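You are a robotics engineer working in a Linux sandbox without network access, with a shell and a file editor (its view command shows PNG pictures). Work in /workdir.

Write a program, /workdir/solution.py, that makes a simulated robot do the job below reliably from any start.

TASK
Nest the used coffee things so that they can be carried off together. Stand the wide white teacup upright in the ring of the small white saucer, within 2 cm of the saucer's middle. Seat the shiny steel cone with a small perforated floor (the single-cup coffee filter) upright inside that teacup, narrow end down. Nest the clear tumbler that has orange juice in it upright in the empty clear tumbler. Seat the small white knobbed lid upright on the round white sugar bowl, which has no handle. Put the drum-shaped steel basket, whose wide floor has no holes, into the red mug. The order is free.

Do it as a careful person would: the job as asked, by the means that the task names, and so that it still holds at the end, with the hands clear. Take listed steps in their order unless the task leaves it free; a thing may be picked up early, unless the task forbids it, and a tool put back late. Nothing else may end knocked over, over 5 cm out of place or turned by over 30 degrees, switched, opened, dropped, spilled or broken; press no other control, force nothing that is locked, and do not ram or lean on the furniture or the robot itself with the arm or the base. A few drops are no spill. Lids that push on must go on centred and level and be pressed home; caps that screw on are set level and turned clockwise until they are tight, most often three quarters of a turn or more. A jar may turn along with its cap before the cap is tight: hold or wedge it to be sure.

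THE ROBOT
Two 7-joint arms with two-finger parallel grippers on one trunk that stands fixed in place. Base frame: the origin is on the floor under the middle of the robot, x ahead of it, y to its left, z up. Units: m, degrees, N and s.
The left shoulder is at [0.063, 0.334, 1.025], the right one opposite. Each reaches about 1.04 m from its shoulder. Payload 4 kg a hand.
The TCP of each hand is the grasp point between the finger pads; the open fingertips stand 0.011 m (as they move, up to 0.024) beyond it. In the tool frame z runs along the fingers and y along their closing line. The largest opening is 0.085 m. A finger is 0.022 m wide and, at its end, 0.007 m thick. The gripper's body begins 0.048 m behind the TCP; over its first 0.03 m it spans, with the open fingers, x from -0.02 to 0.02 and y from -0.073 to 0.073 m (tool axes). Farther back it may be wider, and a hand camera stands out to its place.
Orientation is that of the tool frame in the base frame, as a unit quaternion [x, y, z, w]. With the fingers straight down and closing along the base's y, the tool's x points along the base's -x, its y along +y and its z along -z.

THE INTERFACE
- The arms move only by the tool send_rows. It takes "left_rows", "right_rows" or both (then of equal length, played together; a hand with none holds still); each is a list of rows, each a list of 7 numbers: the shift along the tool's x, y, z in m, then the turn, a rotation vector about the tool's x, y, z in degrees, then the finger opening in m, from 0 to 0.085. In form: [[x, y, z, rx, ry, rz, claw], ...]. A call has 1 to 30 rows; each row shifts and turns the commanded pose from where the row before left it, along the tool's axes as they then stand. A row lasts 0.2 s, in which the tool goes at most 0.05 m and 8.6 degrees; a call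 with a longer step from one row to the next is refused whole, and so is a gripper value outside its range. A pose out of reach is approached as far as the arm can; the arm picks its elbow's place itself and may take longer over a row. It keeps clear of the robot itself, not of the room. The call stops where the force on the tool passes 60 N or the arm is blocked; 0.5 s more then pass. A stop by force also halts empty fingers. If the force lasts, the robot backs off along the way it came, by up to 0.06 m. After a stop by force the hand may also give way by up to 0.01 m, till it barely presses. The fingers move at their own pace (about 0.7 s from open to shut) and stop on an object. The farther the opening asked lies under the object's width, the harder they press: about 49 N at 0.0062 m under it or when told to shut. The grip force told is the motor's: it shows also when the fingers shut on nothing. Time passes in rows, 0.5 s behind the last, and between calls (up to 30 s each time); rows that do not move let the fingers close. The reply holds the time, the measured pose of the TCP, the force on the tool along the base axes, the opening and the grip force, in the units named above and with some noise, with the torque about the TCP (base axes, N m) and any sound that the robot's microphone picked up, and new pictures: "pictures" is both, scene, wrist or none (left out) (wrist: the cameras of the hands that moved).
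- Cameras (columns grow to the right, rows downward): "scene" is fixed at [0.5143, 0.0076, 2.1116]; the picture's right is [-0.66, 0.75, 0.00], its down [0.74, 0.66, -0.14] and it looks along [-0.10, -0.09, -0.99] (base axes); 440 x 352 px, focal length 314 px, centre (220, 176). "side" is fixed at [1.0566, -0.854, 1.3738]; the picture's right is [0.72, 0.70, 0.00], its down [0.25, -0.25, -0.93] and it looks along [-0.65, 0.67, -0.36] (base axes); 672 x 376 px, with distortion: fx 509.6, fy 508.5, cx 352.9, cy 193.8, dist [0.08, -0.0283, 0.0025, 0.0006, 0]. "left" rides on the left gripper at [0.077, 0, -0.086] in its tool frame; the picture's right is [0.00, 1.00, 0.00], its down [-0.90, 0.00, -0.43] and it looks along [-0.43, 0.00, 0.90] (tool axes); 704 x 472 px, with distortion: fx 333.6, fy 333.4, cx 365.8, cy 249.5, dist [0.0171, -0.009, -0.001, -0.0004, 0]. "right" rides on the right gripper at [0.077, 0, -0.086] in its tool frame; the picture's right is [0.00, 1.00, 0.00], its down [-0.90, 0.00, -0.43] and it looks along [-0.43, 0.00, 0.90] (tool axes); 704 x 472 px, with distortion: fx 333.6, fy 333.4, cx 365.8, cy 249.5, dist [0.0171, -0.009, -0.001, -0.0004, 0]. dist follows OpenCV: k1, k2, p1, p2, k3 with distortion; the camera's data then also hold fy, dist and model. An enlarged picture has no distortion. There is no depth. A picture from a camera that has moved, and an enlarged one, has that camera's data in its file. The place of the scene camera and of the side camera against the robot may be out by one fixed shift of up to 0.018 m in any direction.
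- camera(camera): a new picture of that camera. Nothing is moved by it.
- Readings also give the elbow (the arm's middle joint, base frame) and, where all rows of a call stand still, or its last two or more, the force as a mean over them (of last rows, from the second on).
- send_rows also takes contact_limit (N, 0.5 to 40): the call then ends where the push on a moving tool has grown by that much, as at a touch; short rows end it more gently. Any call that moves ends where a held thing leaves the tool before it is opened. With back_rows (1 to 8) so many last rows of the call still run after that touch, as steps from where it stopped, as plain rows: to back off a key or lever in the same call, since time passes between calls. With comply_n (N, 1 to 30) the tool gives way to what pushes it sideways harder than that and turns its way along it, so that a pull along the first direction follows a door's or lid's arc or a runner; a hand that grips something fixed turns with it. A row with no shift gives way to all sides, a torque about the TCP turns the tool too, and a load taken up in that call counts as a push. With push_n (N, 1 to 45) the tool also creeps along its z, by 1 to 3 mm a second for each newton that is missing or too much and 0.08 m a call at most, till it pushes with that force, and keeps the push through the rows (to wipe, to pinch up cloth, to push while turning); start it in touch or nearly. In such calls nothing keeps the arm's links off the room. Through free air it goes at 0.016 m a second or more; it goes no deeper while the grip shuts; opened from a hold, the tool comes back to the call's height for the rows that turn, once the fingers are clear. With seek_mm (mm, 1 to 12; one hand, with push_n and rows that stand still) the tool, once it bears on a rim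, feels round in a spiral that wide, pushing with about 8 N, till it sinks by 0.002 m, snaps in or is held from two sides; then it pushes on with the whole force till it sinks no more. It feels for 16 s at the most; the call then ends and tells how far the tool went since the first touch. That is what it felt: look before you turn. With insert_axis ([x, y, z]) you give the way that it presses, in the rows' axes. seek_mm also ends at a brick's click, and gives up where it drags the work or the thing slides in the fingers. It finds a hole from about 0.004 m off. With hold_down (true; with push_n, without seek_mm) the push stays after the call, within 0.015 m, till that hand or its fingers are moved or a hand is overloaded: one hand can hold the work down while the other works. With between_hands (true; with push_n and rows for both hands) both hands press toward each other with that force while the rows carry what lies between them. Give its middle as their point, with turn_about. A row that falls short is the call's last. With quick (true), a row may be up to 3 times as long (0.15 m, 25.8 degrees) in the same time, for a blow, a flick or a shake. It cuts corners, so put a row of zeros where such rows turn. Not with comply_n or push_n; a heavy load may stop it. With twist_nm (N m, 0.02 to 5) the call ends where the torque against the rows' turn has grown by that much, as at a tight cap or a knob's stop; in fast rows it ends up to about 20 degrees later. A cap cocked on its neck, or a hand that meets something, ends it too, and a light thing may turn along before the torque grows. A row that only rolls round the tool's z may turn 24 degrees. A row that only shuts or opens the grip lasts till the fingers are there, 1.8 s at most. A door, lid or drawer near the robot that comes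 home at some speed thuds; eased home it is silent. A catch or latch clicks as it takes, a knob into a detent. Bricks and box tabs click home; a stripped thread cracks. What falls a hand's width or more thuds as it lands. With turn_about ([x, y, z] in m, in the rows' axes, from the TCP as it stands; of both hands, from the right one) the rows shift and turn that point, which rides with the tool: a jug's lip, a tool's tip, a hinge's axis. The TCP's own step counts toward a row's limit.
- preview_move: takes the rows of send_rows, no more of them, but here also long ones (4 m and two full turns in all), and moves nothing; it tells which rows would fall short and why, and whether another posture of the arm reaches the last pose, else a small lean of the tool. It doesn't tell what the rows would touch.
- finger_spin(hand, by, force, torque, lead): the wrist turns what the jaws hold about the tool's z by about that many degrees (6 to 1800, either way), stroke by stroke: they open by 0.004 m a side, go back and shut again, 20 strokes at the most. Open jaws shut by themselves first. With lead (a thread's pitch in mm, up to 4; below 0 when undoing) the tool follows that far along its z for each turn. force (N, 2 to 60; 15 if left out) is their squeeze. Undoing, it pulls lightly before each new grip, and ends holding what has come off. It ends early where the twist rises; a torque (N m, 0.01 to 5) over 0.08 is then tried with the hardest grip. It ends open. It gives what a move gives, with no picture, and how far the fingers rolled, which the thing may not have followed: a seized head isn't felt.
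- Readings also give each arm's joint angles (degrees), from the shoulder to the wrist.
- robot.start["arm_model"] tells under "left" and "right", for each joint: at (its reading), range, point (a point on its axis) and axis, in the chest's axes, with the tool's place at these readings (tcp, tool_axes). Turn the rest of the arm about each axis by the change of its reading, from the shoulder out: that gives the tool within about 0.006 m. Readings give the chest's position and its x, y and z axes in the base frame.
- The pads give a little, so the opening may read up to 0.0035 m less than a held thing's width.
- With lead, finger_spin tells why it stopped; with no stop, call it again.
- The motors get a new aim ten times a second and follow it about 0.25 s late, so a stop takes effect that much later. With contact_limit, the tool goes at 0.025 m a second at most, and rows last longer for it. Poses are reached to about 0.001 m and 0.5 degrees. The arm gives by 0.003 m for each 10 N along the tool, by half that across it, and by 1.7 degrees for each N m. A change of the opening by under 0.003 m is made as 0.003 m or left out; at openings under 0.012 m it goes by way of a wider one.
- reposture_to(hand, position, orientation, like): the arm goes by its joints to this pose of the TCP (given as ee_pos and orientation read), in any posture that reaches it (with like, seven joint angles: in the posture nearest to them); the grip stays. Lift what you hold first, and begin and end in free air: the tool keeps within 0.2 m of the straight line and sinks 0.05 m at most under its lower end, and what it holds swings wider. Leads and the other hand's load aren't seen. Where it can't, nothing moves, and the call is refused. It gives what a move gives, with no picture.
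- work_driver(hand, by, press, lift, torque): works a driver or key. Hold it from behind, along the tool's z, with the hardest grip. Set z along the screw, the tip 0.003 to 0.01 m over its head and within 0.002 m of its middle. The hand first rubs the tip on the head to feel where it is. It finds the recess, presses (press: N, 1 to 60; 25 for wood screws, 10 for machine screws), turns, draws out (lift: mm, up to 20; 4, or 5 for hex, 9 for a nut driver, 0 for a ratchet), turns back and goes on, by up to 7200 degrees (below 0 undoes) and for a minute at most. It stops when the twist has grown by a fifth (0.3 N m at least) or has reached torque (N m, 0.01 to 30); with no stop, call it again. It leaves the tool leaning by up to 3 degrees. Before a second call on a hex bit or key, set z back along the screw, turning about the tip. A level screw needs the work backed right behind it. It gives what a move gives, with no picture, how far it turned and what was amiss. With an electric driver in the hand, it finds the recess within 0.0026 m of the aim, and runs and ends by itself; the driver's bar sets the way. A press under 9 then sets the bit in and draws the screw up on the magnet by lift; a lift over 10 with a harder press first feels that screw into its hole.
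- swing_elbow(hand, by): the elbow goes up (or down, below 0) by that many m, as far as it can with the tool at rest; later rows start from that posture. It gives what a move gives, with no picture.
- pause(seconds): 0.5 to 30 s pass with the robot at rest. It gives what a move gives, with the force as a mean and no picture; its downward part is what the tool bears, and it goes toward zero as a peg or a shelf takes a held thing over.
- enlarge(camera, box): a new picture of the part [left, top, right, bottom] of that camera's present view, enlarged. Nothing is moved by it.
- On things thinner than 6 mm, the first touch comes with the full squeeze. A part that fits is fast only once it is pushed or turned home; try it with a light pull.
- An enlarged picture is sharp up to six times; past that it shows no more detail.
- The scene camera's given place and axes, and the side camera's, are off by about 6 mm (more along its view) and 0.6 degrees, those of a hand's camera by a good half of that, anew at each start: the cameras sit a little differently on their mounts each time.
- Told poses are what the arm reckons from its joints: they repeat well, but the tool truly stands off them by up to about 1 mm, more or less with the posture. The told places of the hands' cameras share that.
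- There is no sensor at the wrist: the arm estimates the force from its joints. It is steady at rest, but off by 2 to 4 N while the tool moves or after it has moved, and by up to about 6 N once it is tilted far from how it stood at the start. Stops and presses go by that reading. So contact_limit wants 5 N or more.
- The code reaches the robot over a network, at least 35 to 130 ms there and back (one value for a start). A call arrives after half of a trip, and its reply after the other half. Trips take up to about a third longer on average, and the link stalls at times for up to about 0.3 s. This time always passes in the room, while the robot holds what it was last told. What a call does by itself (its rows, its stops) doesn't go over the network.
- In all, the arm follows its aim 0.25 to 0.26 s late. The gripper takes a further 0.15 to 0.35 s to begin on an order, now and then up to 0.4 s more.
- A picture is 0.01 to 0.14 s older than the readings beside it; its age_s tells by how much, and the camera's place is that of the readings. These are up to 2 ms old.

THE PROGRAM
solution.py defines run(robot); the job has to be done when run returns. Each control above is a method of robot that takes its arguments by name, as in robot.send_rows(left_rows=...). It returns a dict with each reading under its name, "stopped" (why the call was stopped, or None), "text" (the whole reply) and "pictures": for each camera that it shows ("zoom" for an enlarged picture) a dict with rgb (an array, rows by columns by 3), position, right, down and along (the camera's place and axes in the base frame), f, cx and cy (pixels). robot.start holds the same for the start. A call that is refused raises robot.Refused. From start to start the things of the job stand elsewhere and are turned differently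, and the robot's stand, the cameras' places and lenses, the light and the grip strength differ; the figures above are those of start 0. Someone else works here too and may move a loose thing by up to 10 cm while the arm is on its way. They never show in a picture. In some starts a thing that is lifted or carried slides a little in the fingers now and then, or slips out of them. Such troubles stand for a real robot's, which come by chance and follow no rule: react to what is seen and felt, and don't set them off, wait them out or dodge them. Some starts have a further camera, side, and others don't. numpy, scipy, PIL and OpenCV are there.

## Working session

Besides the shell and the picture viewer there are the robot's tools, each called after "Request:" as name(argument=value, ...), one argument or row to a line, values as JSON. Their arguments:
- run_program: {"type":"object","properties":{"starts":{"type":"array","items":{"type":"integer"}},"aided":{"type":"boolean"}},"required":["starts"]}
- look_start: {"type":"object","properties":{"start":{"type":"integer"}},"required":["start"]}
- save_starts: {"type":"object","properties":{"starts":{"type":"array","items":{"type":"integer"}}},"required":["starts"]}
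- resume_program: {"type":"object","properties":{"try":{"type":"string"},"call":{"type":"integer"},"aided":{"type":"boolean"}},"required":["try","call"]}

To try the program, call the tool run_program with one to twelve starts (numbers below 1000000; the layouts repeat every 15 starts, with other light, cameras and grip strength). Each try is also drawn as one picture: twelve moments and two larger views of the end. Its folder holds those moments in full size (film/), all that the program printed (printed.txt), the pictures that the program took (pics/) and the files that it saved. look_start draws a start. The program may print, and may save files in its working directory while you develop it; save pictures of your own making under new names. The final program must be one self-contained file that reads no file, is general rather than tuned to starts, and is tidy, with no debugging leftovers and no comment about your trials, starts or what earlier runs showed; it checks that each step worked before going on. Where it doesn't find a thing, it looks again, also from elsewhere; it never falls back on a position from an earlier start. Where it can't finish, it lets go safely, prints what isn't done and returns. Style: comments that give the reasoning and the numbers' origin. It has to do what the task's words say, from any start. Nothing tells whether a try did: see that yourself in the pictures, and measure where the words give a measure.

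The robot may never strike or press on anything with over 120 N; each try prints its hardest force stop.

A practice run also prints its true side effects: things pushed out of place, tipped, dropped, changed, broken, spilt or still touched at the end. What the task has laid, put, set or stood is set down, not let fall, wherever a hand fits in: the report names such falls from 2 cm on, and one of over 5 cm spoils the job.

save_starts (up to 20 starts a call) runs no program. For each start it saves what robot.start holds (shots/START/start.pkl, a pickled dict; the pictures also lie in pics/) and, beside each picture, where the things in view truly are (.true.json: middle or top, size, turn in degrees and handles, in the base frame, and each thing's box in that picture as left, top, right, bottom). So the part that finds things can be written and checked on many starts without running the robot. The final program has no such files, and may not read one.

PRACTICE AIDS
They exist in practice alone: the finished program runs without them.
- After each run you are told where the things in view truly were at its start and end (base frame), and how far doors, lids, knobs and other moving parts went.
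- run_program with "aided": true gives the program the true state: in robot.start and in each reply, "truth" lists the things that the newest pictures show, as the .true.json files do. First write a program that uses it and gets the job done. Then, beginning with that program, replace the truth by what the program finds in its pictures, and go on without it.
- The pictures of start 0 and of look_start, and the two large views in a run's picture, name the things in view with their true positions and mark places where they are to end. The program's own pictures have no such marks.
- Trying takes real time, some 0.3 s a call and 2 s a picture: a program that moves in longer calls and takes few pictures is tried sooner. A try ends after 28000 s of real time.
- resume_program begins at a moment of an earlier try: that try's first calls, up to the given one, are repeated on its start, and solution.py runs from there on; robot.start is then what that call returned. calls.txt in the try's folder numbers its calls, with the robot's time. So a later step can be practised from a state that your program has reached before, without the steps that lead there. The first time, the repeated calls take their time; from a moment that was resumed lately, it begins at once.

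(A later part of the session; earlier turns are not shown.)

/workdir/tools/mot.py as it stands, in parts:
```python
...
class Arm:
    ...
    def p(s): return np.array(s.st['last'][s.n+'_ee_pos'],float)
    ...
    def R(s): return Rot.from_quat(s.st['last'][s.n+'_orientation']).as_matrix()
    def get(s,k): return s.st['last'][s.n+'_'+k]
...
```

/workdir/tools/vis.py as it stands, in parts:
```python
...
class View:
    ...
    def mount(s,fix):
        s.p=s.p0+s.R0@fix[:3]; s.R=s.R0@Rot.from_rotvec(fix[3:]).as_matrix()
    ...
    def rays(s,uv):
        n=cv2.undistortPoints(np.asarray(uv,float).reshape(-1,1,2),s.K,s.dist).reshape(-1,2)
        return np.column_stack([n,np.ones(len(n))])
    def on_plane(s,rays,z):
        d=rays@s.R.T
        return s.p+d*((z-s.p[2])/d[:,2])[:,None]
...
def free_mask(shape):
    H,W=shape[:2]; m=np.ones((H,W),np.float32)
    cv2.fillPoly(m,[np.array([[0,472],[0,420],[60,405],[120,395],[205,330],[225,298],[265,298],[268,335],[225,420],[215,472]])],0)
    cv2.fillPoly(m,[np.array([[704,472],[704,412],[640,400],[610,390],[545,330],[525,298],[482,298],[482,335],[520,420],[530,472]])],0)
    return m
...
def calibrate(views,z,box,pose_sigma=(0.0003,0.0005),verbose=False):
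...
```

View /workdir/view/a.png

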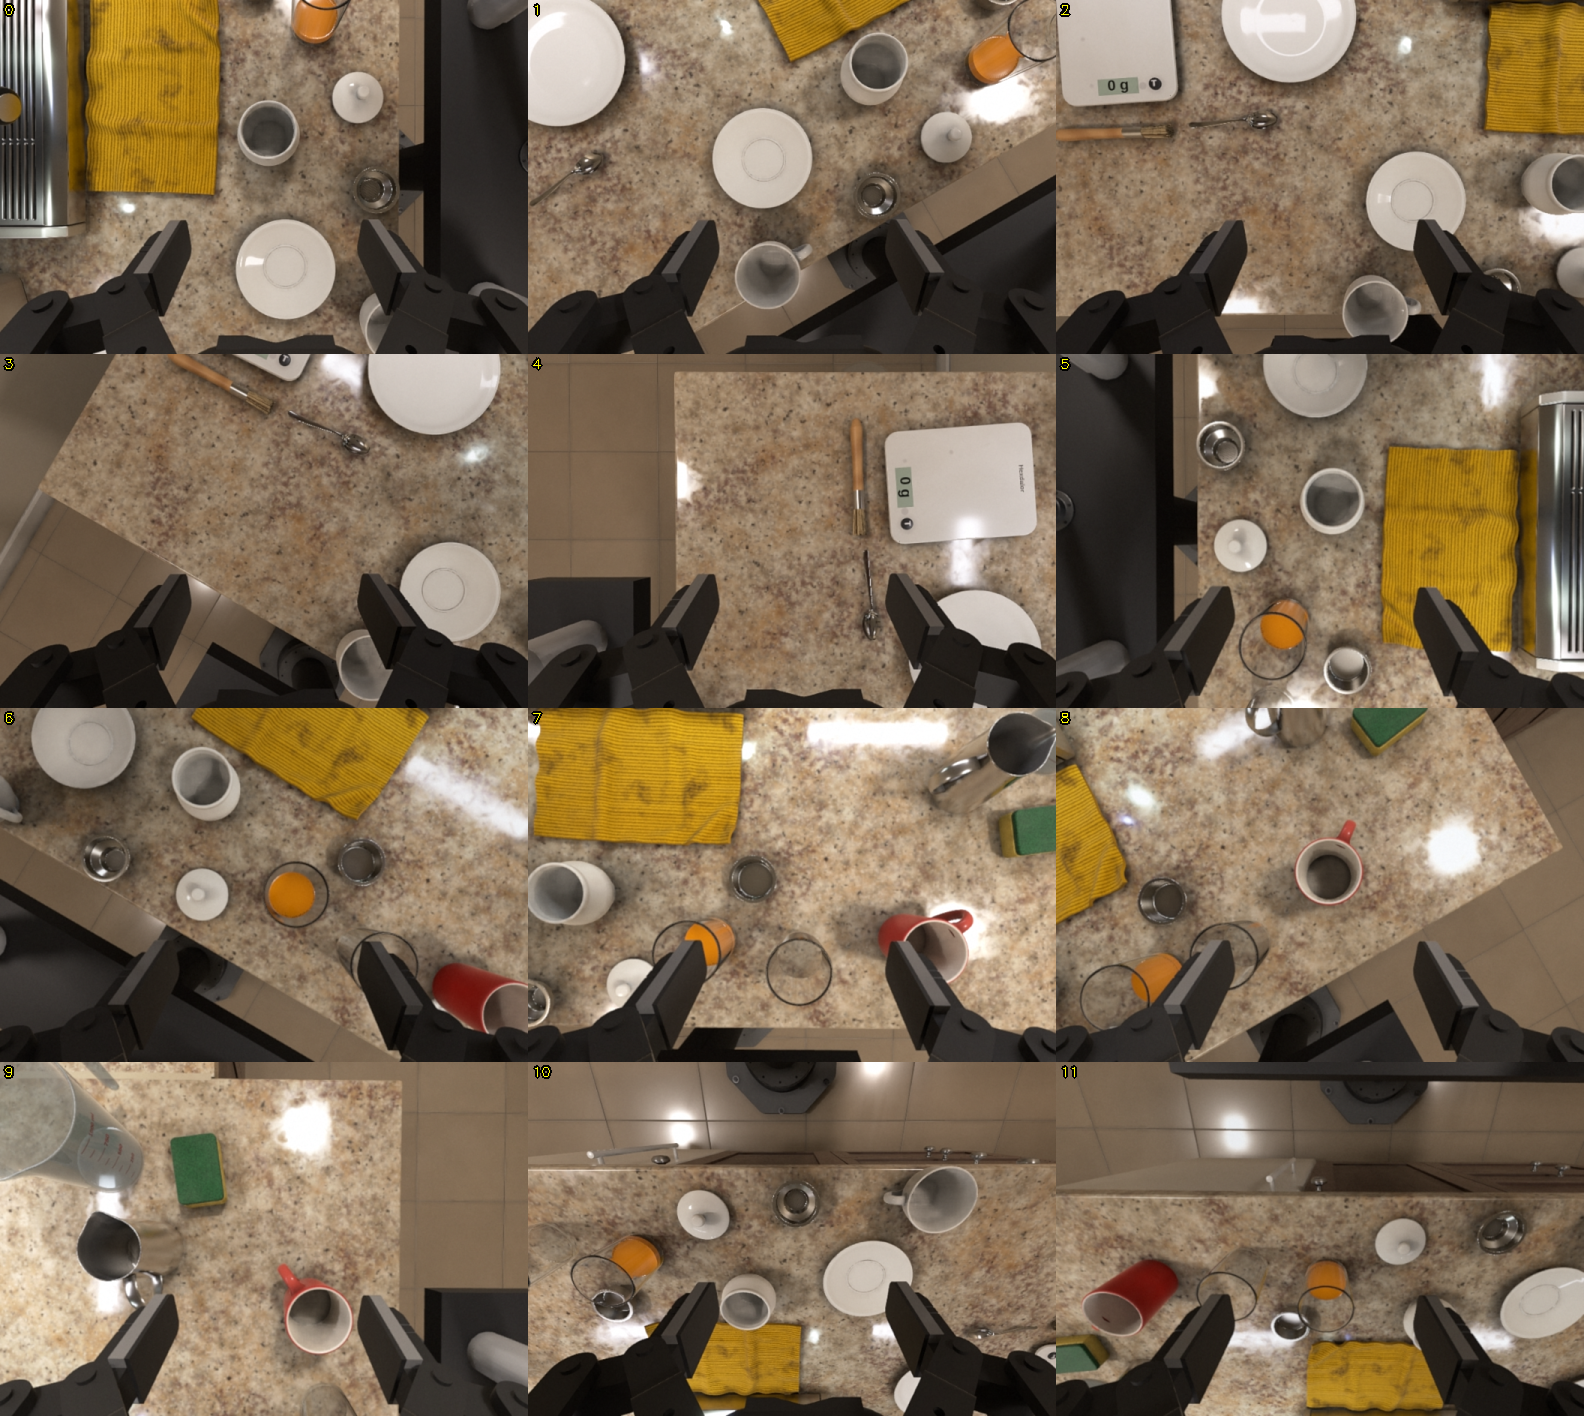

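```bash
cd /workdir; cat > /tmp/c1.py <<'E'
import sys; sys.path.insert(0,'tools')
import pickle, numpy as np, cv2, time, glob
from vis import *
from itertools import combinations
def sift_cal(views):
    sift=cv2.SIFT_create(nfeatures=1500,contrastThreshold=0.015,enable_precise_upscale=True)
    F=[]
    for v in views:
        kp,de=sift.detectAndCompute(cv2.cvtColor(v.rgb,cv2.COLOR_RGB2GRAY),(free_mask(v.rgb.shape)>0).astype(np.uint8))
        F.append((v.rays([k.pt for k in kp]),de))
    M=[];H=[]
    for a,b in combinations(range(len(views)),2):
        m=[p for p,q in cv2.BFMatcher().knnMatch(F[a][1],F[b][1],k=2) if p.distance<0.7*q.distance]
        if len(m)<10: continue
        A=F[a][0][[p.queryIdx for p in m]];B=F[b][0][[p.trainIdx for p in m]]
        M.append((a,b,A,B))
    def gaps(z): return np.concatenate([(views[a].on_plane(A,z)-views[b].on_plane(B,z))[:,:2] for a,b,A,B in M])
    z=max(np.arange(0.6,1.1,0.005),key=lambda z:(np.linalg.norm(gaps(z),axis=1)<0.01).sum())
    keep=np.linalg.norm(gaps(z),axis=1)<0.02
    x=np.r_[np.zeros(6),z]
    for sc in (0.004,0.001,0.0003):
        def res(q):
            for v in views: v.mount(q[:6])
            r=gaps(q[6])[keep].ravel()/sc
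            return np.concatenate([np.sign(r)*np.sqrt(np.log1p(r*r)),q[:3]/0.004,q[3:6]/0.007])
        x=least_squares(res,x,x_scale=0.001).x
    res(x); e=np.linalg.norm(gaps(x[6]),axis=1)
    return x[:6],x[6],(e<0.001).sum(),np.median(e[e<0.001])
out={}
for f in sorted(glob.glob('runs/009_*/ex3.pkl')):
    d=pickle.load(open(f,'rb')); s=int(f.split('start')[1].split('/')[0])
    for h in ('left','right'):
        V=[View(p) for p in d[h]]
        t=time.time(); f1,z1,n,e=sift_cal(V); t1=time.time()-t
        V2=[View(p) for p in d[h]]
        sg=1 if h=='left' else -1
        f2,z2=calibrate(V2,0.91,(0.3,0.95,min(-0.25*sg,0.8*sg),max(-0.25*sg,0.8*sg)))
        uv=np.array([[365,250],[200,100],[550,100],[365,400]]); r=V[2].rays(uv)
        dd=[np.abs(V[2].on_plane(r,z1+hh)-V2[2].on_plane(r,z2+hh)).max()*1000 for hh in (0,0.1,0.25)]
        print(s,h,np.round(f1[:3]*1000,1),np.round(np.degrees(f1[3:]),2),round(z1,4),'|',np.round(f2[:3]*1000,1),np.round(np.degrees(f2[3:]),2),round(z2,4),n,round(e*1000,2),np.round(dd,2),round(t1,1))
        out[s,h]=(f1,z1,f2,z2)
pickle.dump(out,open('view/cal9.pkl','wb'))
E
python /tmp/c1.py
```

```text
16 left [  0.8  -2.  -66. ] [-0.37 -0.28  0.17] 0.9699 | [-1.3 -2.3 -0.3] [-0.39 -0.29 -0.35] 0.9073 2334 0.46 [62.57 62.57 62.57] 0.7
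16 right [  3.3   2.8 -10. ] [-0.26 -0.06  0.19] 0.9172 | [ 2.8  2.2 -0.6] [-0.32 -0.02  0.16] 0.9075 1438 0.42 [9.66 9.66 9.66] 0.5
17 left [0.1 5.6 9.4] [0.33 0.25 0.17] 0.895 | [-0.   5.4  0.1] [0.29 0.26 0.14] 0.9046 2105 0.25 [9.62 9.62 9.62] 0.5
17 right [2.9 1.3 2.9] [ 0.35  0.21 -0.41] 0.9109 | [ 2.6  0.2 -0.2] [ 0.3   0.21 -0.33] 0.9135 1257 0.26 [2.61 2.61 2.61] 0.5
18 left [ 0.6 -1.4 -6.8] [-0.04  0.06 -0.14] 0.9224 | [ 0.7 -1.2  0.1] [-0.04  0.05 -0.14] 0.9159 1737 0.22 [6.59 6.59 6.59] 0.5
18 right [-1.2  0.7 -5.6] [-0.24  0.62  0.09] 0.9116 | [-0.4  1.2 -0.2] [-0.17  0.54  0.13] 0.9056 1665 0.4 [6.04 6.04 6.04] 0.5
19 left [ 2.9  1.4 34.7] [ 0.01 -0.32 -0.03] 0.8698 | [2.4 1.8 0.3] [-0.01 -0.29 -0.03] 0.9044 1899 0.34 [34.59 34.59 34.59] 0.5
19 right [ 2.7  1.5 15.8] [-0.27  0.05 -0.28] 0.8971 | [2.3 1.8 0.2] [-0.26  0.09 -0.29] 0.9132 1523 0.31 [16.1 16.1 16.1] 0.5
21 left [ 3.6 -1.8 27.7] [-0.11 -0.25 -0.25] 0.8794 | [ 3.5 -1.4  0. ] [-0.07 -0.26 -0.26] 0.9072 2410 0.2 [27.87 27.87 27.87] 0.5
21 right [ 2.4  1.2 10.3] [-0.34  0.02  0.13] 0.9027 | [ 2.7  1.1 -0.1] [-0.38 -0.01  0.15] 0.9131 1825 0.18 [10.4 10.4 10.4] 0.5
22 left [ -2.1  -5.7 -13.8] [ 0.19  0.15 -0.3 ] 0.923 | [-1.9 -5.7 -0.5] [ 0.19  0.13 -0.29] 0.9099 1849 0.17 [13.16 13.16 13.16] 0.5
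22 right [ 1.4 -0.9 17.4] [ 0.43  0.13 -0.03] 0.8909 | [ 1.4 -0.8  0.3] [ 0.43  0.13 -0.04] 0.9082 1975 0.32 [17.35 17.35 17.35] 0.5
23 left [-0.6 -3.5  8.8] [-0.34  0.61  0.27] 0.9041 | [-0.2 -3.2  0.5] [-0.31  0.56  0.26] 0.9128 1946 0.34 [8.72 8.72 8.72] 0.5
23 right [ -2.9   1.5 -22.1] [-0.12 -0.18  0.35] 0.9319 | [-2.6  1.1 -0.2] [-0.14 -0.19  0.36] 0.9103 1439 0.3 [21.6 21.6 21.6] 0.5
24 left [-1.7  1.8 17.5] [ 0.18 -0.23  0.09] 0.8987 | [-2.2  1.6 -0.1] [ 0.13 -0.2   0.04] 0.9166 2010 0.34 [17.83 17.83 17.83] 0.5
24 right [  0.4   1.  -18.2] [-0.29 -0.12  0.31] 0.9252 | [ 0.2  0.9 -0.1] [-0.28 -0.11  0.28] 0.9071 1217 0.33 [18.17 18.17 18.17] 0.5
25 left [-0.2  4.4 30.6] [ 0.28 -0.08  0.21] 0.8777 | [-0.3  4.3  0.1] [ 0.22 -0.08  0.2 ] 0.9084 1977 0.29 [30.75 30.75 30.75] 0.5
25 right [ 0.1  5.6 26.2] [0.08 0.01 0.16] 0.8808 | [ 0.7  5.9 -0. ] [ 0.1  -0.03  0.22] 0.9069 1473 0.33 [26.15 26.15 26.15] 0.6
27 left [-2.3 -1.2  2.6] [-0.2  -0.24  0.28] 0.9075 | [-2.4 -1.   0.3] [-0.18 -0.23  0.28] 0.9101 2566 0.21 [2.61 2.61 2.61] 0.5
27 right [ -2.8  -4.2 -17.1] [ 0.08 -0.12  0.02] 0.9238 | [-2.8 -4.2 -0.3] [ 0.09 -0.12  0.04] 0.9073 1735 0.22 [16.54 16.54 16.54] 0.5
28 left [-1.3  0.7  9.2] [0.02 0.36 0.07] 0.9028 | [-1.2  1.   0.1] [0.05 0.35 0.08] 0.9122 1869 0.2 [9.46 9.46 9.46] 0.5
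28 right [-3.2  2.2 10.7] [ 0.31 -0.02  0.38] 0.9033 | [-2.2  2.8  0.3] [ 0.39 -0.15  0.35] 0.9142 1506 0.5 [10.85 10.85 10.85] 0.6
29 left [3.8 3.1 9.4] [-0.11 -0.04  0.15] 0.9039 | [3.3 3.3 0. ] [-0.12 -0.    0.13] 0.9138 1089 0.3 [9.9 9.9 9.9] 0.5
29 right [ 2.5 -1.6  1.4] [ 0.06  0.12 -0.27] 0.9045 | [ 2.1 -1.8 -0.4] [-0.    0.15 -0.31] 0.9074 1156 0.36 [2.88 2.88 2.88] 0.5
```

```bash
cd /workdir; cat > /tmp/c2.py <<'E'
import sys; sys.path.insert(0,'tools')
import pickle, numpy as np, cv2, time, glob
from vis import *
from itertools import combinations
def sift_cal(views,sp=0.0003,sa=0.0005,N=40):
    sift=cv2.SIFT_create(nfeatures=2000,contrastThreshold=0.015,enable_precise_upscale=True)
    F=[]
    for v in views:
        kp,de=sift.detectAndCompute(cv2.cvtColor(v.rgb,cv2.COLOR_RGB2GRAY),(free_mask(v.rgb.shape)>0).astype(np.uint8))
        F.append((v.rays([k.pt for k in kp]),de))
    M=[];H=[]
    for a,b in combinations(range(len(views)),2):
        m=[p for p,q in cv2.BFMatcher().knnMatch(F[a][1],F[b][1],k=2) if p.distance<0.7*q.distance]
        if len(m)<10: continue
        A=F[a][0][[p.queryIdx for p in m]];B=F[b][0][[p.trainIdx for p in m]]
        M.append((a,b,A,B))
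    def gaps(z): return np.concatenate([(views[a].on_plane(A,z)-views[b].on_plane(B,z))[:,:2] for a,b,A,B in M])
    z=max(np.arange(0.6,1.1,0.005),key=lambda z:(np.linalg.norm(gaps(z),axis=1)<0.01).sum())
    M2=[]
    for a,b,A,B in M:
        P,Q=views[a].on_plane(A,z)[:,:2],views[b].on_plane(B,z)[:,:2]
        k=np.linalg.norm(P-Q,axis=1)<0.03
        if k.sum()<12: continue
        _,ok=cv2.findHomography(P[k],Q[k],cv2.RANSAC,0.0008)
        ok=ok.ravel()>0
        if ok.sum()>=12: M2.append((a,b,A[k][ok],B[k][ok]))
    M=M2
    n=len(views); hand=np.array([v.pic['hand']=='right' for v in views],int)
    def res(q):
        e=q[13:].reshape(n,6); f=q[:12].reshape(2,6)
        for v,h,d in zip(views,hand,e): v.mount(f[h]+d)
        r=gaps(q[12]).ravel()/0.0004
        return np.concatenate([r,(f[:,:3]/0.003).ravel(),(f[:,3:]/0.005).ravel(),(e[:,:3]/sp).ravel(),(e[:,3:]/sa).ravel()])
    s=least_squares(res,np.r_[np.zeros(12),z,np.zeros(6*n)],x_scale=0.001,method='lm')
    x=s.x
    res(x); e=np.linalg.norm(gaps(x[12]),axis=1)
    cov=np.linalg.inv(s.jac.T@s.jac)
    f=x[:12].reshape(2,6)
    for v,h in zip(views,hand): v.mount(f[h])
    return f,x[12],len(e),np.median(e),np.sqrt(np.diag(cov))[:13],x[13:].reshape(n,6)
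if __name__=='__main__':
  out={}
  for f in sorted(glob.glob('runs/009_*/ex3.pkl')):
    d=pickle.load(open(f,'rb')); s=int(f.split('start')[1].split('/')[0])
    for h in ('left','right'): d['start'][h]['hand']=h
    V=[View(p) for p in d['left']+d['right']+[d['start']['left'],d['start']['right']]]
    t=time.time(); f1,z1,n,e,sd,ev=sift_cal(V); t1=time.time()-t
    print(s,np.round(f1[:,:3].ravel()*1000,1),np.round(np.degrees(f1[:,3:].ravel()),2),round(z1,4),n,round(e*1000,2),np.round(sd[[0,1,2,12]]*1000,2),np.round(ev.std(0)*1000,2),round(t1,1))
    out[s]=(f1,z1)
  pickle.dump(out,open('view/cal9.pkl','wb'))
E
python /tmp/c2.py
```

```text
16 [-1.4 -1.7 -2.8  2.6  2.7 -4. ] [-0.37 -0.28 -0.33 -0.27  0.01  0.21] 0.9109 8690 0.21 [0.14 0.17 0.68 0.69] [0.25 0.21 0.33 1.33 1.73 1.22] 3.0
17 [-0.4  5.4 -6.5  2.4 -0.2  2.2] [ 0.26  0.32  0.11  0.16  0.26 -0.27] 0.9114 7609 0.23 [0.15 0.16 0.67 0.67] [0.38 0.46 0.31 1.41 0.85 0.81] 3.1
18 [ 0.7 -1.   5.2 -0.3  1.2 -5.2] [-0.02  0.04 -0.21 -0.19  0.53  0.16] 0.9103 7479 0.2 [0.14 0.16 0.66 0.67] [0.27 0.21 0.11 1.   1.12 0.3 ] 3.0
19 [ 2.3  2.1 -5.3  2.1  2.   3. ] [-0.02 -0.28 -0.08 -0.26  0.12 -0.26] 0.9109 7285 0.21 [0.14 0.17 0.68 0.68] [0.25 0.24 0.15 0.95 0.92 0.36] 2.9
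21 [ 3.3 -1.3 -4.2  2.9  0.9  2.2] [-0.14 -0.22 -0.29 -0.52 -0.02  0.21] 0.9116 8924 0.22 [0.14 0.16 0.67 0.68] [0.48 0.62 0.2  2.17 1.96 0.76] 3.2
22 [-1.6 -5.6 -1.9  1.5 -0.7 -2.2] [ 0.17  0.12 -0.22  0.4   0.15  0.08] 0.9111 9063 0.17 [0.14 0.16 0.67 0.67] [0.3  0.33 0.11 1.02 0.79 0.46] 3.0
23 [-0.3 -3.   0.6 -2.2  0.7 -1.9] [-0.34  0.59  0.24 -0.28 -0.22  0.42] 0.9125 7968 0.24 [0.14 0.16 0.67 0.67] [0.41 0.62 0.29 1.78 1.86 0.66] 3.1
24 [-2.5  1.5  5.6  0.5  1.3 -3.8] [ 0.12 -0.16  0.04 -0.28 -0.12  0.37] 0.9108 6690 0.23 [0.15 0.17 0.68 0.69] [0.25 0.21 0.25 0.55 1.08 0.35] 3.1
25 [-0.4  4.3 -2.4  0.1  5.3 -4.3] [ 0.2  -0.08  0.15  0.    0.    0.15] 0.9104 8734 0.22 [0.14 0.16 0.67 0.68] [0.52 0.51 0.36 1.62 1.62 0.57] 3.3
27 [-2.3 -1.1 -0.9 -2.8 -4.3 -4.3] [-0.23 -0.25  0.29  0.04 -0.14  0.08] 0.9111 8594 0.21 [0.14 0.16 0.68 0.68] [0.24 0.32 0.13 1.01 0.7  0.34] 3.2
28 [-1.2  1.2  1.  -2.4  3.   3. ] [-0.02  0.32 -0.02  0.35 -0.16  0.36] 0.9121 8354 0.22 [0.14 0.16 0.67 0.68] [0.42 0.37 0.32 1.09 0.82 0.69] 3.2
29 [ 3.1  3.3  3.5  1.9 -2.2 -4.1] [-0.14 -0.    0.08 -0.05  0.16 -0.36] 0.9107 4352 0.29 [0.15 0.17 0.71 0.71] [0.16 0.13 0.22 0.79 0.36 0.6 ] 2.9
```

```bash
cd /workdir; cat > /tmp/c3.py <<'E'
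import sys; sys.path.insert(0,'tools'); sys.path.insert(0,'/tmp')
from c2 import *
np.set_printoptions(linewidth=200,suppress=True)
for s in (21,23,17):
    d=pickle.load(open(f'runs/009_start{s}/ex3.pkl','rb'))
    for h in ('left','right'): d['start'][h]['hand']=h
    V=[View(p) for p in d['left']+d['right']+[d['start']['left'],d['start']['right']]]
    f1,z1,n,e,sd,ev=sift_cal(V,0.0005,0.001)
    print(s,np.round(f1[:,:3].ravel()*1000,1),np.round(np.degrees(f1[:,3:].ravel()),2),round(z1,4),n,round(e*1000,2))
    for v,x in zip(V,ev): print(np.round(x*1000,2),v.pic.get('age_s'),np.round(v.p0,4),np.round(v.R0[:,2],4))
    print(V[0].K,V[0].dist,V[5].K,V[5].dist)
E
python /tmp/c3.py; cat runs/009_start21/printed.txt | cut -c1-250; cat runs/009_start21/calls.txt | cut -c1-200 | head -30
```

```text
21 [ 3.5 -1.  -4.5  2.8  1.3  1.6] [-0.14 -0.22 -0.26 -0.52 -0.01  0.22] 0.9126 8924 0.22
[-0.94 -0.78  0.02  0.14  4.13 -1.81] 0.034 [0.5406 0.0605 1.2992] [-0.0011  0.0072 -1.    ]
[ 0.43 -0.14 -0.    0.77  0.17 -0.1 ] 0.043 [0.4586 0.1593 1.3008] [-0.0022  0.0028 -1.    ]
[ 0.72 -0.11 -0.02 -0.71 -0.68  0.49] 0.035 [0.5506 0.3169 1.3008] [-0.006   0.0091 -0.9999]
[ 0.77  0.57  0.27  0.13 -0.48  0.9 ] 0.04 [0.4588 0.4597 1.2998] [-0.0066 -0.0067 -1.    ]
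[-1.15  1.04  0.02  0.69 -0.8   0.44] 0.049 [0.5427 0.5587 1.2985] [-0.0101 -0.008  -0.9999]
[ 0.15 -0.48  0.44 -0.58 -5.05 -0.34] 0.025 [ 0.5408 -0.0616  1.3015] [ 0.0075 -0.0045 -1.    ]
[-0.02  0.17 -0.01 -0.61 -0.56  0.11] 0.053 [ 0.4599 -0.1592  1.2996] [-0.0104 -0.0037 -0.9999]
[-0.88 -2.    0.36 -6.94  2.3   1.09] 0.044 [ 0.5499 -0.321   1.3005] [-0.0095  0.0011 -1.    ]
[-0.63  0.7  -0.48 -0.29  2.72 -0.1 ] 0.033 [ 0.4594 -0.4604  1.3007] [-0.0079  0.0062 -0.9999]
[ 1.12  1.15 -0.23  4.74  2.64  0.1 ] 0.042 [ 0.5404 -0.5596  1.3008] [ 0.0006  0.0047 -1.    ]
[ 0.27 -0.61 -0.43 -1.11 -2.5  -0.1 ] 0.049 [0.2936 0.0647 1.3072] [ 0.4287  0.0003 -0.9035]
[ 0.34  0.5  -0.04  3.31 -2.05 -0.71] 0.035 [ 0.2552 -0.1758  1.2822] [ 0.4306  0.0013 -0.9026]
[[333.6   0.  365.8]
 [  0.  333.4 249.5]
 [  0.    0.    1. ]] [ 0.0171 -0.009  -0.001  -0.0004  0.    ] [[333.6   0.  365.8]
 [  0.  333.4 249.5]
 [  0.    0.    1. ]] [ 0.0171 -0.009  -0.001  -0.0004  0.    ]
23 [ 0.  -2.7  0.3 -2.3  1.  -2.5] [-0.34  0.59  0.27 -0.28 -0.21  0.44] 0.9135 7968 0.24
[-0.78 -1.1   0.    1.94  3.27 -0.84] 0.025 [0.5417 0.0609 1.2998] [-0.0074  0.0095 -0.9999]
[ 0.45 -0.31 -0.    1.15  1.07 -0.09] 0.035 [0.4584 0.1611 1.2998] [ 0.0052  0.0048 -1.    ]
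[0.7  0.36 0.31 0.27 0.23 0.48] 0.03 [0.5507 0.3197 1.3001] [-0.0123  0.0043 -0.9999]
[ 0.57  0.68  0.25 -0.42  0.95  0.84] 0.018 [0.4604 0.4603 1.3   ] [-0.0108 -0.0051 -0.9999]
[-1.    0.65  0.19 -2.11 -0.83  0.38] 0.037 [0.5403 0.5598 1.2997] [ 0.0001 -0.0089 -1.    ]
[ 0.47 -0.48 -0.03 -0.62 -4.21 -0.28] 0.019 [ 0.5409 -0.0609  1.2996] [-0.0051 -0.0045 -1.    ]
[-0.38  0.3  -0.03  0.07  0.48  0.14] 0.019 [ 0.4593 -0.1598  1.3003] [-0.003  -0.0039 -1.    ]
[-0.4  -1.86  0.27 -5.62  1.73  1.39] 0.024 [ 0.5493 -0.3207  1.2984] [-0.0148  0.0052 -0.9999]
[-0.98  0.64 -0.21  0.44  2.43  0.03] 0.017 [ 0.4613 -0.4585  1.3005] [-0.0079  0.0046 -1.    ]
[ 0.63  0.94  0.22  3.79  2.1  -0.09] 0.017 [ 0.5388 -0.5606  1.2998] [ 0.0003  0.0129 -0.9999]
[ 0.06 -0.36 -0.74 -1.07 -4.28 -0.58] 0.033 [0.2827 0.1127 1.2817] [ 0.4292  0.0016 -0.9032]
[ 0.6   0.49 -0.29  1.74 -2.68 -0.87] 0.038 [ 0.2564 -0.1744  1.2821] [ 0.4301  0.0019 -0.9028]
[[333.6   0.  365.8]
 [  0.  333.4 249.5]
 [  0.    0.    1. ]] [ 0.0171 -0.009  -0.001  -0.0004  0.    ] [[333.6   0.  365.8]
 [  0.  333.4 249.5]
 [  0.    0.    1. ]] [ 0.0171 -0.009  -0.001  -0.0004  0.    ]
17 [-0.2  5.6 -6.5  2.3  0.1  2.2] [ 0.26  0.32  0.13  0.16  0.25 -0.26] 0.9119 7609 0.23
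[-1.02 -0.61 -0.1  -1.05  2.07 -1.34] 0.12 [0.5402 0.0614 1.2997] [-0.004   0.0078 -1.    ]
[ 0.5  -0.43 -0.26  1.23 -1.25 -0.36] 0.106 [0.4588 0.1605 1.3   ] [-0.0062 -0.0001 -1.    ]
[ 0.49  0.03 -0.04  0.95 -0.53 -0.44] 0.092 [0.5502 0.3201 1.3002] [-0.0121  0.0003 -0.9999]
[ 0.66  0.34  0.12  0.95 -0.11  0.03] 0.111 [0.4584 0.4596 1.2995] [-0.0036 -0.0018 -1.    ]
[-0.58  0.98  0.4   0.21  0.48  1.66] 0.103 [0.5405 0.5606 1.3001] [-0.0042 -0.012  -0.9999]
[-0.47 -0.38  0.43  0.93 -1.74 -0.19] 0.1 [ 0.5416 -0.0597  1.2985] [-0.0023 -0.0141 -0.9999]
[ 0.02 -0.13  0.11  1.71 -0.95  0.67] 0.089 [ 0.4593 -0.1619  1.3008] [-0.0003 -0.0014 -1.    ]
[-0.47 -1.49  0.51 -4.17  0.55  0.69] 0.091 [ 0.5502 -0.3189  1.2997] [-0.0149  0.0013 -0.9999]
[-0.49  0.86 -0.39 -0.12  0.53 -0.63] 0.1 [ 0.4595 -0.4591  1.3007] [-0.0066 -0.0045 -1.    ]
[ 0.81  1.1  -0.2   1.18  0.68 -1.14] 0.099 [ 0.5388 -0.5605  1.2986] [-0.0031  0.0119 -0.9999]
[-0.04 -0.16 -0.31 -2.11 -0.44  0.53] 0.109 [0.29   0.0801 1.2816] [ 0.4285 -0.0014 -0.9036]
[ 0.65  0.05 -0.38  0.58  1.1   0.42] 0.102 [ 0.2514 -0.1837  1.2819] [ 0.4287 -0.0009 -0.9035]
[[333.6   0.  365.8]
 [  0.  333.4 249.5]
 [  0.    0.    1. ]] [ 0.0171 -0.009  -0.001  -0.0004  0.    ] [[333.6   0.  365.8]
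 [  0.  333.4 249.5]
 [  0.    0.    1. ]] [ 0.0171 -0.009  -0.001  -0.0004  0.    ]
right move [ 0.33 -0.38  1.2 ] [-60.   0.   0.] err 0.9mm 0.15deg stop= t=2.3 F=[0.9, 1.0, -0.1] gap=0.0851 gf=0.1 q=[10.1, -5.2, 18.3, 82.8, 1.7, 102.3, 128.6] model=[  0.56 101.99 129.78]
left move [0.54   0.0934 1.1895] [90. 25.  0.] err 1.0mm 0.23deg stop= t=5.5 F=[1.8, 1.9, -2.0] gap=0.0851 gf=0.1 q=[19.0, 26.1, 13.7, 52.1, -31.2, 98.0, 77.4] model=[  0.66  95.55 -73.24]
left move [0.431  0.1767 1.1895] [150.  25.   0.] err 1.0mm 0.36deg stop= t=7.8 F=[2.6, 0.8, -2.1] gap=0.0851 gf=0.1 q=[32.3, -6.4, 11.7, 91.4, -2.9, 69.8, 9.9] model=[  0.52  70.21 -10.78]
left move [0.5166 0.32   1.1895] [180.  25.   0.] err 1.9mm 0.54deg stop= t=10.1 F=[1.1, 3.5, 0.7] gap=0.0851 gf=0.0 q=[21.7, 1.3, 20.3, 84.2, 0.6, 69.5, -1.4] model=[ 0.55 69.46  2.64]
left move [0.431  0.4433 1.1895] [210.  25.   0.] err 0.8mm 0.36deg stop= t=11.6 F=[3.0, 1.0, 0.4] gap=0.0851 gf=0.1 q=[18.4, -8.6, 24.0, 92.7, 13.9, 72.4, -25.7] model=[ 0.51 71.64 21.28]
left move [0.54   0.5266 1.1895] [270.  25.   0.] err 1.7mm 0.51deg stop= t=13.9 F=[-1.1, 1.1, 0.6] gap=0.0851 gf=0.1 q=[8.1, 26.5, 31.5, 53.5, 10.2, 95.1, -68.5] model=[ 0.66 97.1  78.58]
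left move [0.36 0.45 1.19] [180.  25.   0.] err 1.3mm 0.17deg stop= t=17.1 F=[1.6, 1.2, -1.1] gap=0.0851 gf=0.1 q=[23.0, -21.6, 34.2, 98.4, 7.3, 75.0, 11.6] model=[  0.49  76.64 -35.71]
right move [ 0.54   -0.0934  1.1895] [-90.  25.   0.] err 2.3mm 0.51deg stop= t=20.1 F=[1.3, -1.9, 0.2] gap=0.0851 gf=0.0 q=[19.1, 25.8, 13.9, 52.2, -31.2, 97.6, 77.6] model=[ 0.66 95.55 73.24]
right move [ 0.431  -0.1767  1.1895] [-150.   25.    0.] err 0.9mm 0.18deg stop= t=23.1 F=[3.3, -1.0, -0.4] gap=0.0851 gf=0.1 q=[32.5, -5.9, 11.9, 91.0, -3.0, 70.3, 10.0] model=[ 0.52 70.21 10.78]
right move [ 0.5166 -0.32    1.1895] [-180.   25.    0.] err 0.8mm 0.17deg stop= t=24.9 F=[3.2, -0.5, -1.3] gap=0.0851 gf=0.1 q=[21.5, 1.3, 20.9, 84.2, -0.2, 69.7, -0.8] model=[ 0.55 69.46 -2.64]
right move [ 0.431  -0.4433  1.1895] [-210.   25.    0.] err 1.3mm 0.17deg stop= t=26.5 F=[0.3, 0.9, -2.3] gap=0.0851 gf=0.1 q=[19.8, -8.7, 25.1, 92.4, 14.1, 72.7, -25.7] model=[  0.51  71.64 -21.28]
right move [ 0.54   -0.5266  1.1895] [-270.   25.    0.] err 1.5mm 0.26deg stop= t=28.8 F=[-0.2, 1.3, -0.6] gap=0.0851 gf=0.0 q=[8.9, 26.0, 32.6, 54.3, 10.0, 94.4, -68.6] model=[  0.66  97.1  -78.58]
1 2.3 s send_rows
2 5.5 s send_rows
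3 5.6 s camera
4 7.8 s send_rows
5 7.9 s camera
6 10.1 s send_rows
7 10.2 s camera
8 11.6 s send_rows
9 11.7 s camera
10 13.9 s send_rows
11 14.0 s camera
12 17.1 s send_rows
13 20.1 s send_rows
14 20.2 s camera
15 23.1 s send_rows
16 23.2 s camera
17 24.9 s send_rows
18 25.0 s camera
19 26.5 s send_rows
20 26.6 s camera
21 28.8 s send_rows
22 28.9 s camera
```

```bash
cd /workdir; cat > /tmp/c4.py <<'E'
import sys; sys.path.insert(0,'tools')
import pickle, numpy as np, cv2, time, glob
from vis import *
from itertools import combinations
np.set_printoptions(linewidth=200,suppress=True)
def sift_cal(views,sp=0.0004,sa=0.0007,N=150):
    sift=cv2.SIFT_create(nfeatures=2500,contrastThreshold=0.012,enable_precise_upscale=True)
    F=[]
    for v in views:
        sat=cv2.cvtColor(cv2.blur(v.rgb,(9,9)),cv2.COLOR_RGB2HSV)[...,1]
        m=(free_mask(v.rgb.shape)>0)&(sat<170)
        kp,de=sift.detectAndCompute(cv2.cvtColor(v.rgb,cv2.COLOR_RGB2GRAY),m.astype(np.uint8))
        F.append((v.rays([k.pt for k in kp]),de))
    I=[];Ry=[]
    for a,b in combinations(range(len(views)),2):
        m=[p for p,q in cv2.BFMatcher().knnMatch(F[a][1],F[b][1],k=2) if p.distance<0.7*q.distance]
        m=sorted(m,key=lambda p:p.distance)[:N]
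        for p in m: I.append((a,b)); Ry.append((F[a][0][p.queryIdx],F[b][0][p.trainIdx]))
    I=np.array(I);Ry=np.array(Ry)
    n=len(views); hand=np.array([v.pic['hand']=='right' for v in views],int)
    R0=np.array([v.R0 for v in views]);p0=np.array([v.p0 for v in views])
    def gaps(q):
        f=q[:12].reshape(2,6)[hand]+q[13:].reshape(n,6)
        p=(p0+np.einsum('nij,nj->ni',R0,f[:,:3]))[I]; R=R0@Rot.from_rotvec(f[:,3:]).as_matrix()
        d=np.einsum('mkij,mkj->mki',R[I],Ry); t=(q[12]-p[...,2])/d[...,2]
        P=p+d*t[...,None]
        return (P[:,0,:2]-P[:,1,:2])/t.mean(1)[:,None]*333
    x=np.zeros(13+6*n)
    def at(z): x[12]=z; return (np.linalg.norm(gaps(x),axis=1)<8).sum()
    x[12]=max(np.arange(0.6,1.1,0.005),key=at)
    k=np.linalg.norm(gaps(x),axis=1)<20; I=I[k];Ry=Ry[k]
    prior=1/np.r_[np.tile([.003]*3+[.005]*3,2),1,np.tile([sp]*3+[sa]*3,n)]**2; prior[12]=0
    for sc in (8,4,2,1,.5,.3,.3,.3):
        r=gaps(x); w=np.repeat(1/(1+(r*r).sum(1)/sc**2)/sc**2,2)
        J=np.array([(gaps(x+d)-r).ravel()/1e-6 for d in np.eye(len(x))*1e-6])
        H=(J*w)@J.T+np.diag(prior)
        x-=np.linalg.solve(H,(J*w)@r.ravel()+prior*x)
    e=np.linalg.norm(gaps(x),axis=1)
    f=x[:12].reshape(2,6)
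    for v,h in zip(views,hand): v.mount(f[h])
    return f,x[12],len(e),np.median(e),np.sqrt(np.diag(np.linalg.inv(H)))[:13],x[13:].reshape(n,6)
if __name__=='__main__':
  out={}
  for f in sorted(glob.glob('runs/009_*/ex3.pkl')):
    d=pickle.load(open(f,'rb')); s=int(f.split('start')[1].split('/')[0])
    for h in ('left','right'): d['start'][h]['hand']=h
    V=[View(p) for p in d['left']+d['right']+[d['start']['left'],d['start']['right']]]
    t=time.time(); f1,z1,n,e,sd,ev=sift_cal(V); t1=time.time()-t
    print(s,np.round(f1[:,:3].ravel()*1000,1),np.round(np.degrees(f1[:,3:].ravel()),2),round(z1,4),n,round(e,2),np.round(sd[[0,1,2,12]]*1000,2),np.round(ev.std(0)*1000,2),round(t1,1))
    if s==21: print(np.round(ev*1000,2))
    out[s]=(f1,z1)
  pickle.dump(out,open('view/cal9.pkl','wb'))
E
python /tmp/c4.py
```

```text
16 [-1.2 -1.9 -2.2  2.6  2.3 -3.4] [-0.36 -0.3  -0.33 -0.29  0.02  0.2 ] 0.91 5593 0.21 [0.2  0.22 0.88 0.89] [0.21 0.25 0.35 1.11 1.31 1.31] 3.6
17 [-0.2  4.9 -5.8  2.5  0.1  3.3] [ 0.26  0.27  0.11  0.27  0.24 -0.33] 0.9101 5459 0.15 [0.19 0.22 0.86 0.86] [0.2  0.16 0.16 1.4  0.89 0.57] 3.4
18 [ 0.6 -1.3  5.7 -0.1  1.1 -4.6] [-0.02  0.04 -0.18 -0.17  0.52  0.16] 0.9095 5555 0.17 [0.19 0.22 0.85 0.86] [0.16 0.13 0.1  0.56 0.76 0.3 ] 3.5
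19 [ 2.2  2.1 -4.7  2.2  1.9  3.5] [ 0.   -0.27 -0.06 -0.26  0.12 -0.24] 0.9102 5692 0.19 [0.19 0.22 0.87 0.88] [0.19 0.16 0.16 0.71 0.87 0.35] 3.6
21 [ 3.5 -1.8 -3.   2.8  1.4  4. ] [-0.12 -0.28 -0.27 -0.38 -0.02  0.15] 0.91 5778 0.13 [0.2  0.22 0.86 0.87] [0.13 0.11 0.16 0.87 0.54 0.37] 3.4
[[ 0.12 -0.08  0.18 -0.75 -0.76 -0.53]
 [ 0.03  0.13  0.22  0.96 -0.28 -0.24]
 [-0.09  0.17 -0.21  1.1  -0.2   0.43]
 [ 0.01 -0.04 -0.    0.47  0.51  0.55]
 [ 0.01 -0.14 -0.36  0.37  0.76  0.06]
 [-0.1   0.11  0.04 -0.76 -0.54 -0.02]
 [ 0.35 -0.17 -0.08 -0.36  0.51 -0.13]
 [-0.04 -0.09  0.12  0.06  0.55  0.16]
 [-0.15 -0.03 -0.09  0.32  0.18 -0.05]
 [ 0.12  0.11  0.06  0.7   0.26  0.61]
 [-0.02 -0.07  0.12 -2.2  -0.12 -0.36]
 [-0.13  0.09  0.03 -0.09 -0.97 -0.51]]
22 [-1.6 -5.8 -1.   1.6 -0.8 -1.3] [ 0.19  0.11 -0.21  0.42  0.13  0.07] 0.91 6012 0.12 [0.19 0.22 0.86 0.87] [0.19 0.21 0.08 0.42 0.58 0.36] 3.3
23 [-0.  -3.5  1.7 -2.3  1.2 -0.2] [-0.32  0.53  0.24 -0.14 -0.22  0.37] 0.9107 5749 0.15 [0.19 0.22 0.86 0.87] [0.21 0.18 0.23 0.96 0.93 0.44] 3.3
24 [-2.4  1.2  5.8  0.4  1.1 -3.6] [ 0.11 -0.18  0.05 -0.28 -0.1   0.35] 0.9103 5183 0.22 [0.19 0.22 0.88 0.89] [0.12 0.11 0.24 0.6  0.66 0.23] 3.4
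25 [-0.3  3.8 -1.2  0.3  5.3 -2.6] [ 0.22 -0.1   0.18  0.08 -0.02  0.12] 0.9085 5847 0.14 [0.19 0.22 0.86 0.87] [0.28 0.23 0.29 0.82 0.76 0.53] 3.6
27 [-2.3 -1.3  0.3 -2.7 -4.3 -3. ] [-0.21 -0.25  0.3   0.09 -0.14  0.06] 0.9096 5722 0.17 [0.19 0.22 0.87 0.88] [0.13 0.13 0.14 0.67 0.4  0.19] 3.5
28 [-1.2  1.3  1.8 -2.4  2.8  3.6] [ 0.03  0.34  0.02  0.37 -0.14  0.34] 0.9112 5831 0.16 [0.19 0.22 0.86 0.87] [0.29 0.16 0.29 0.75 0.47 0.38] 3.4
29 [ 3.   3.2  3.3  2.  -2.2 -4.3] [-0.14  0.01  0.08 -0.05  0.16 -0.35] 0.9107 4345 0.29 [0.19 0.21 0.89 0.89] [0.13 0.09 0.2  0.73 0.4  0.59] 3.3
```

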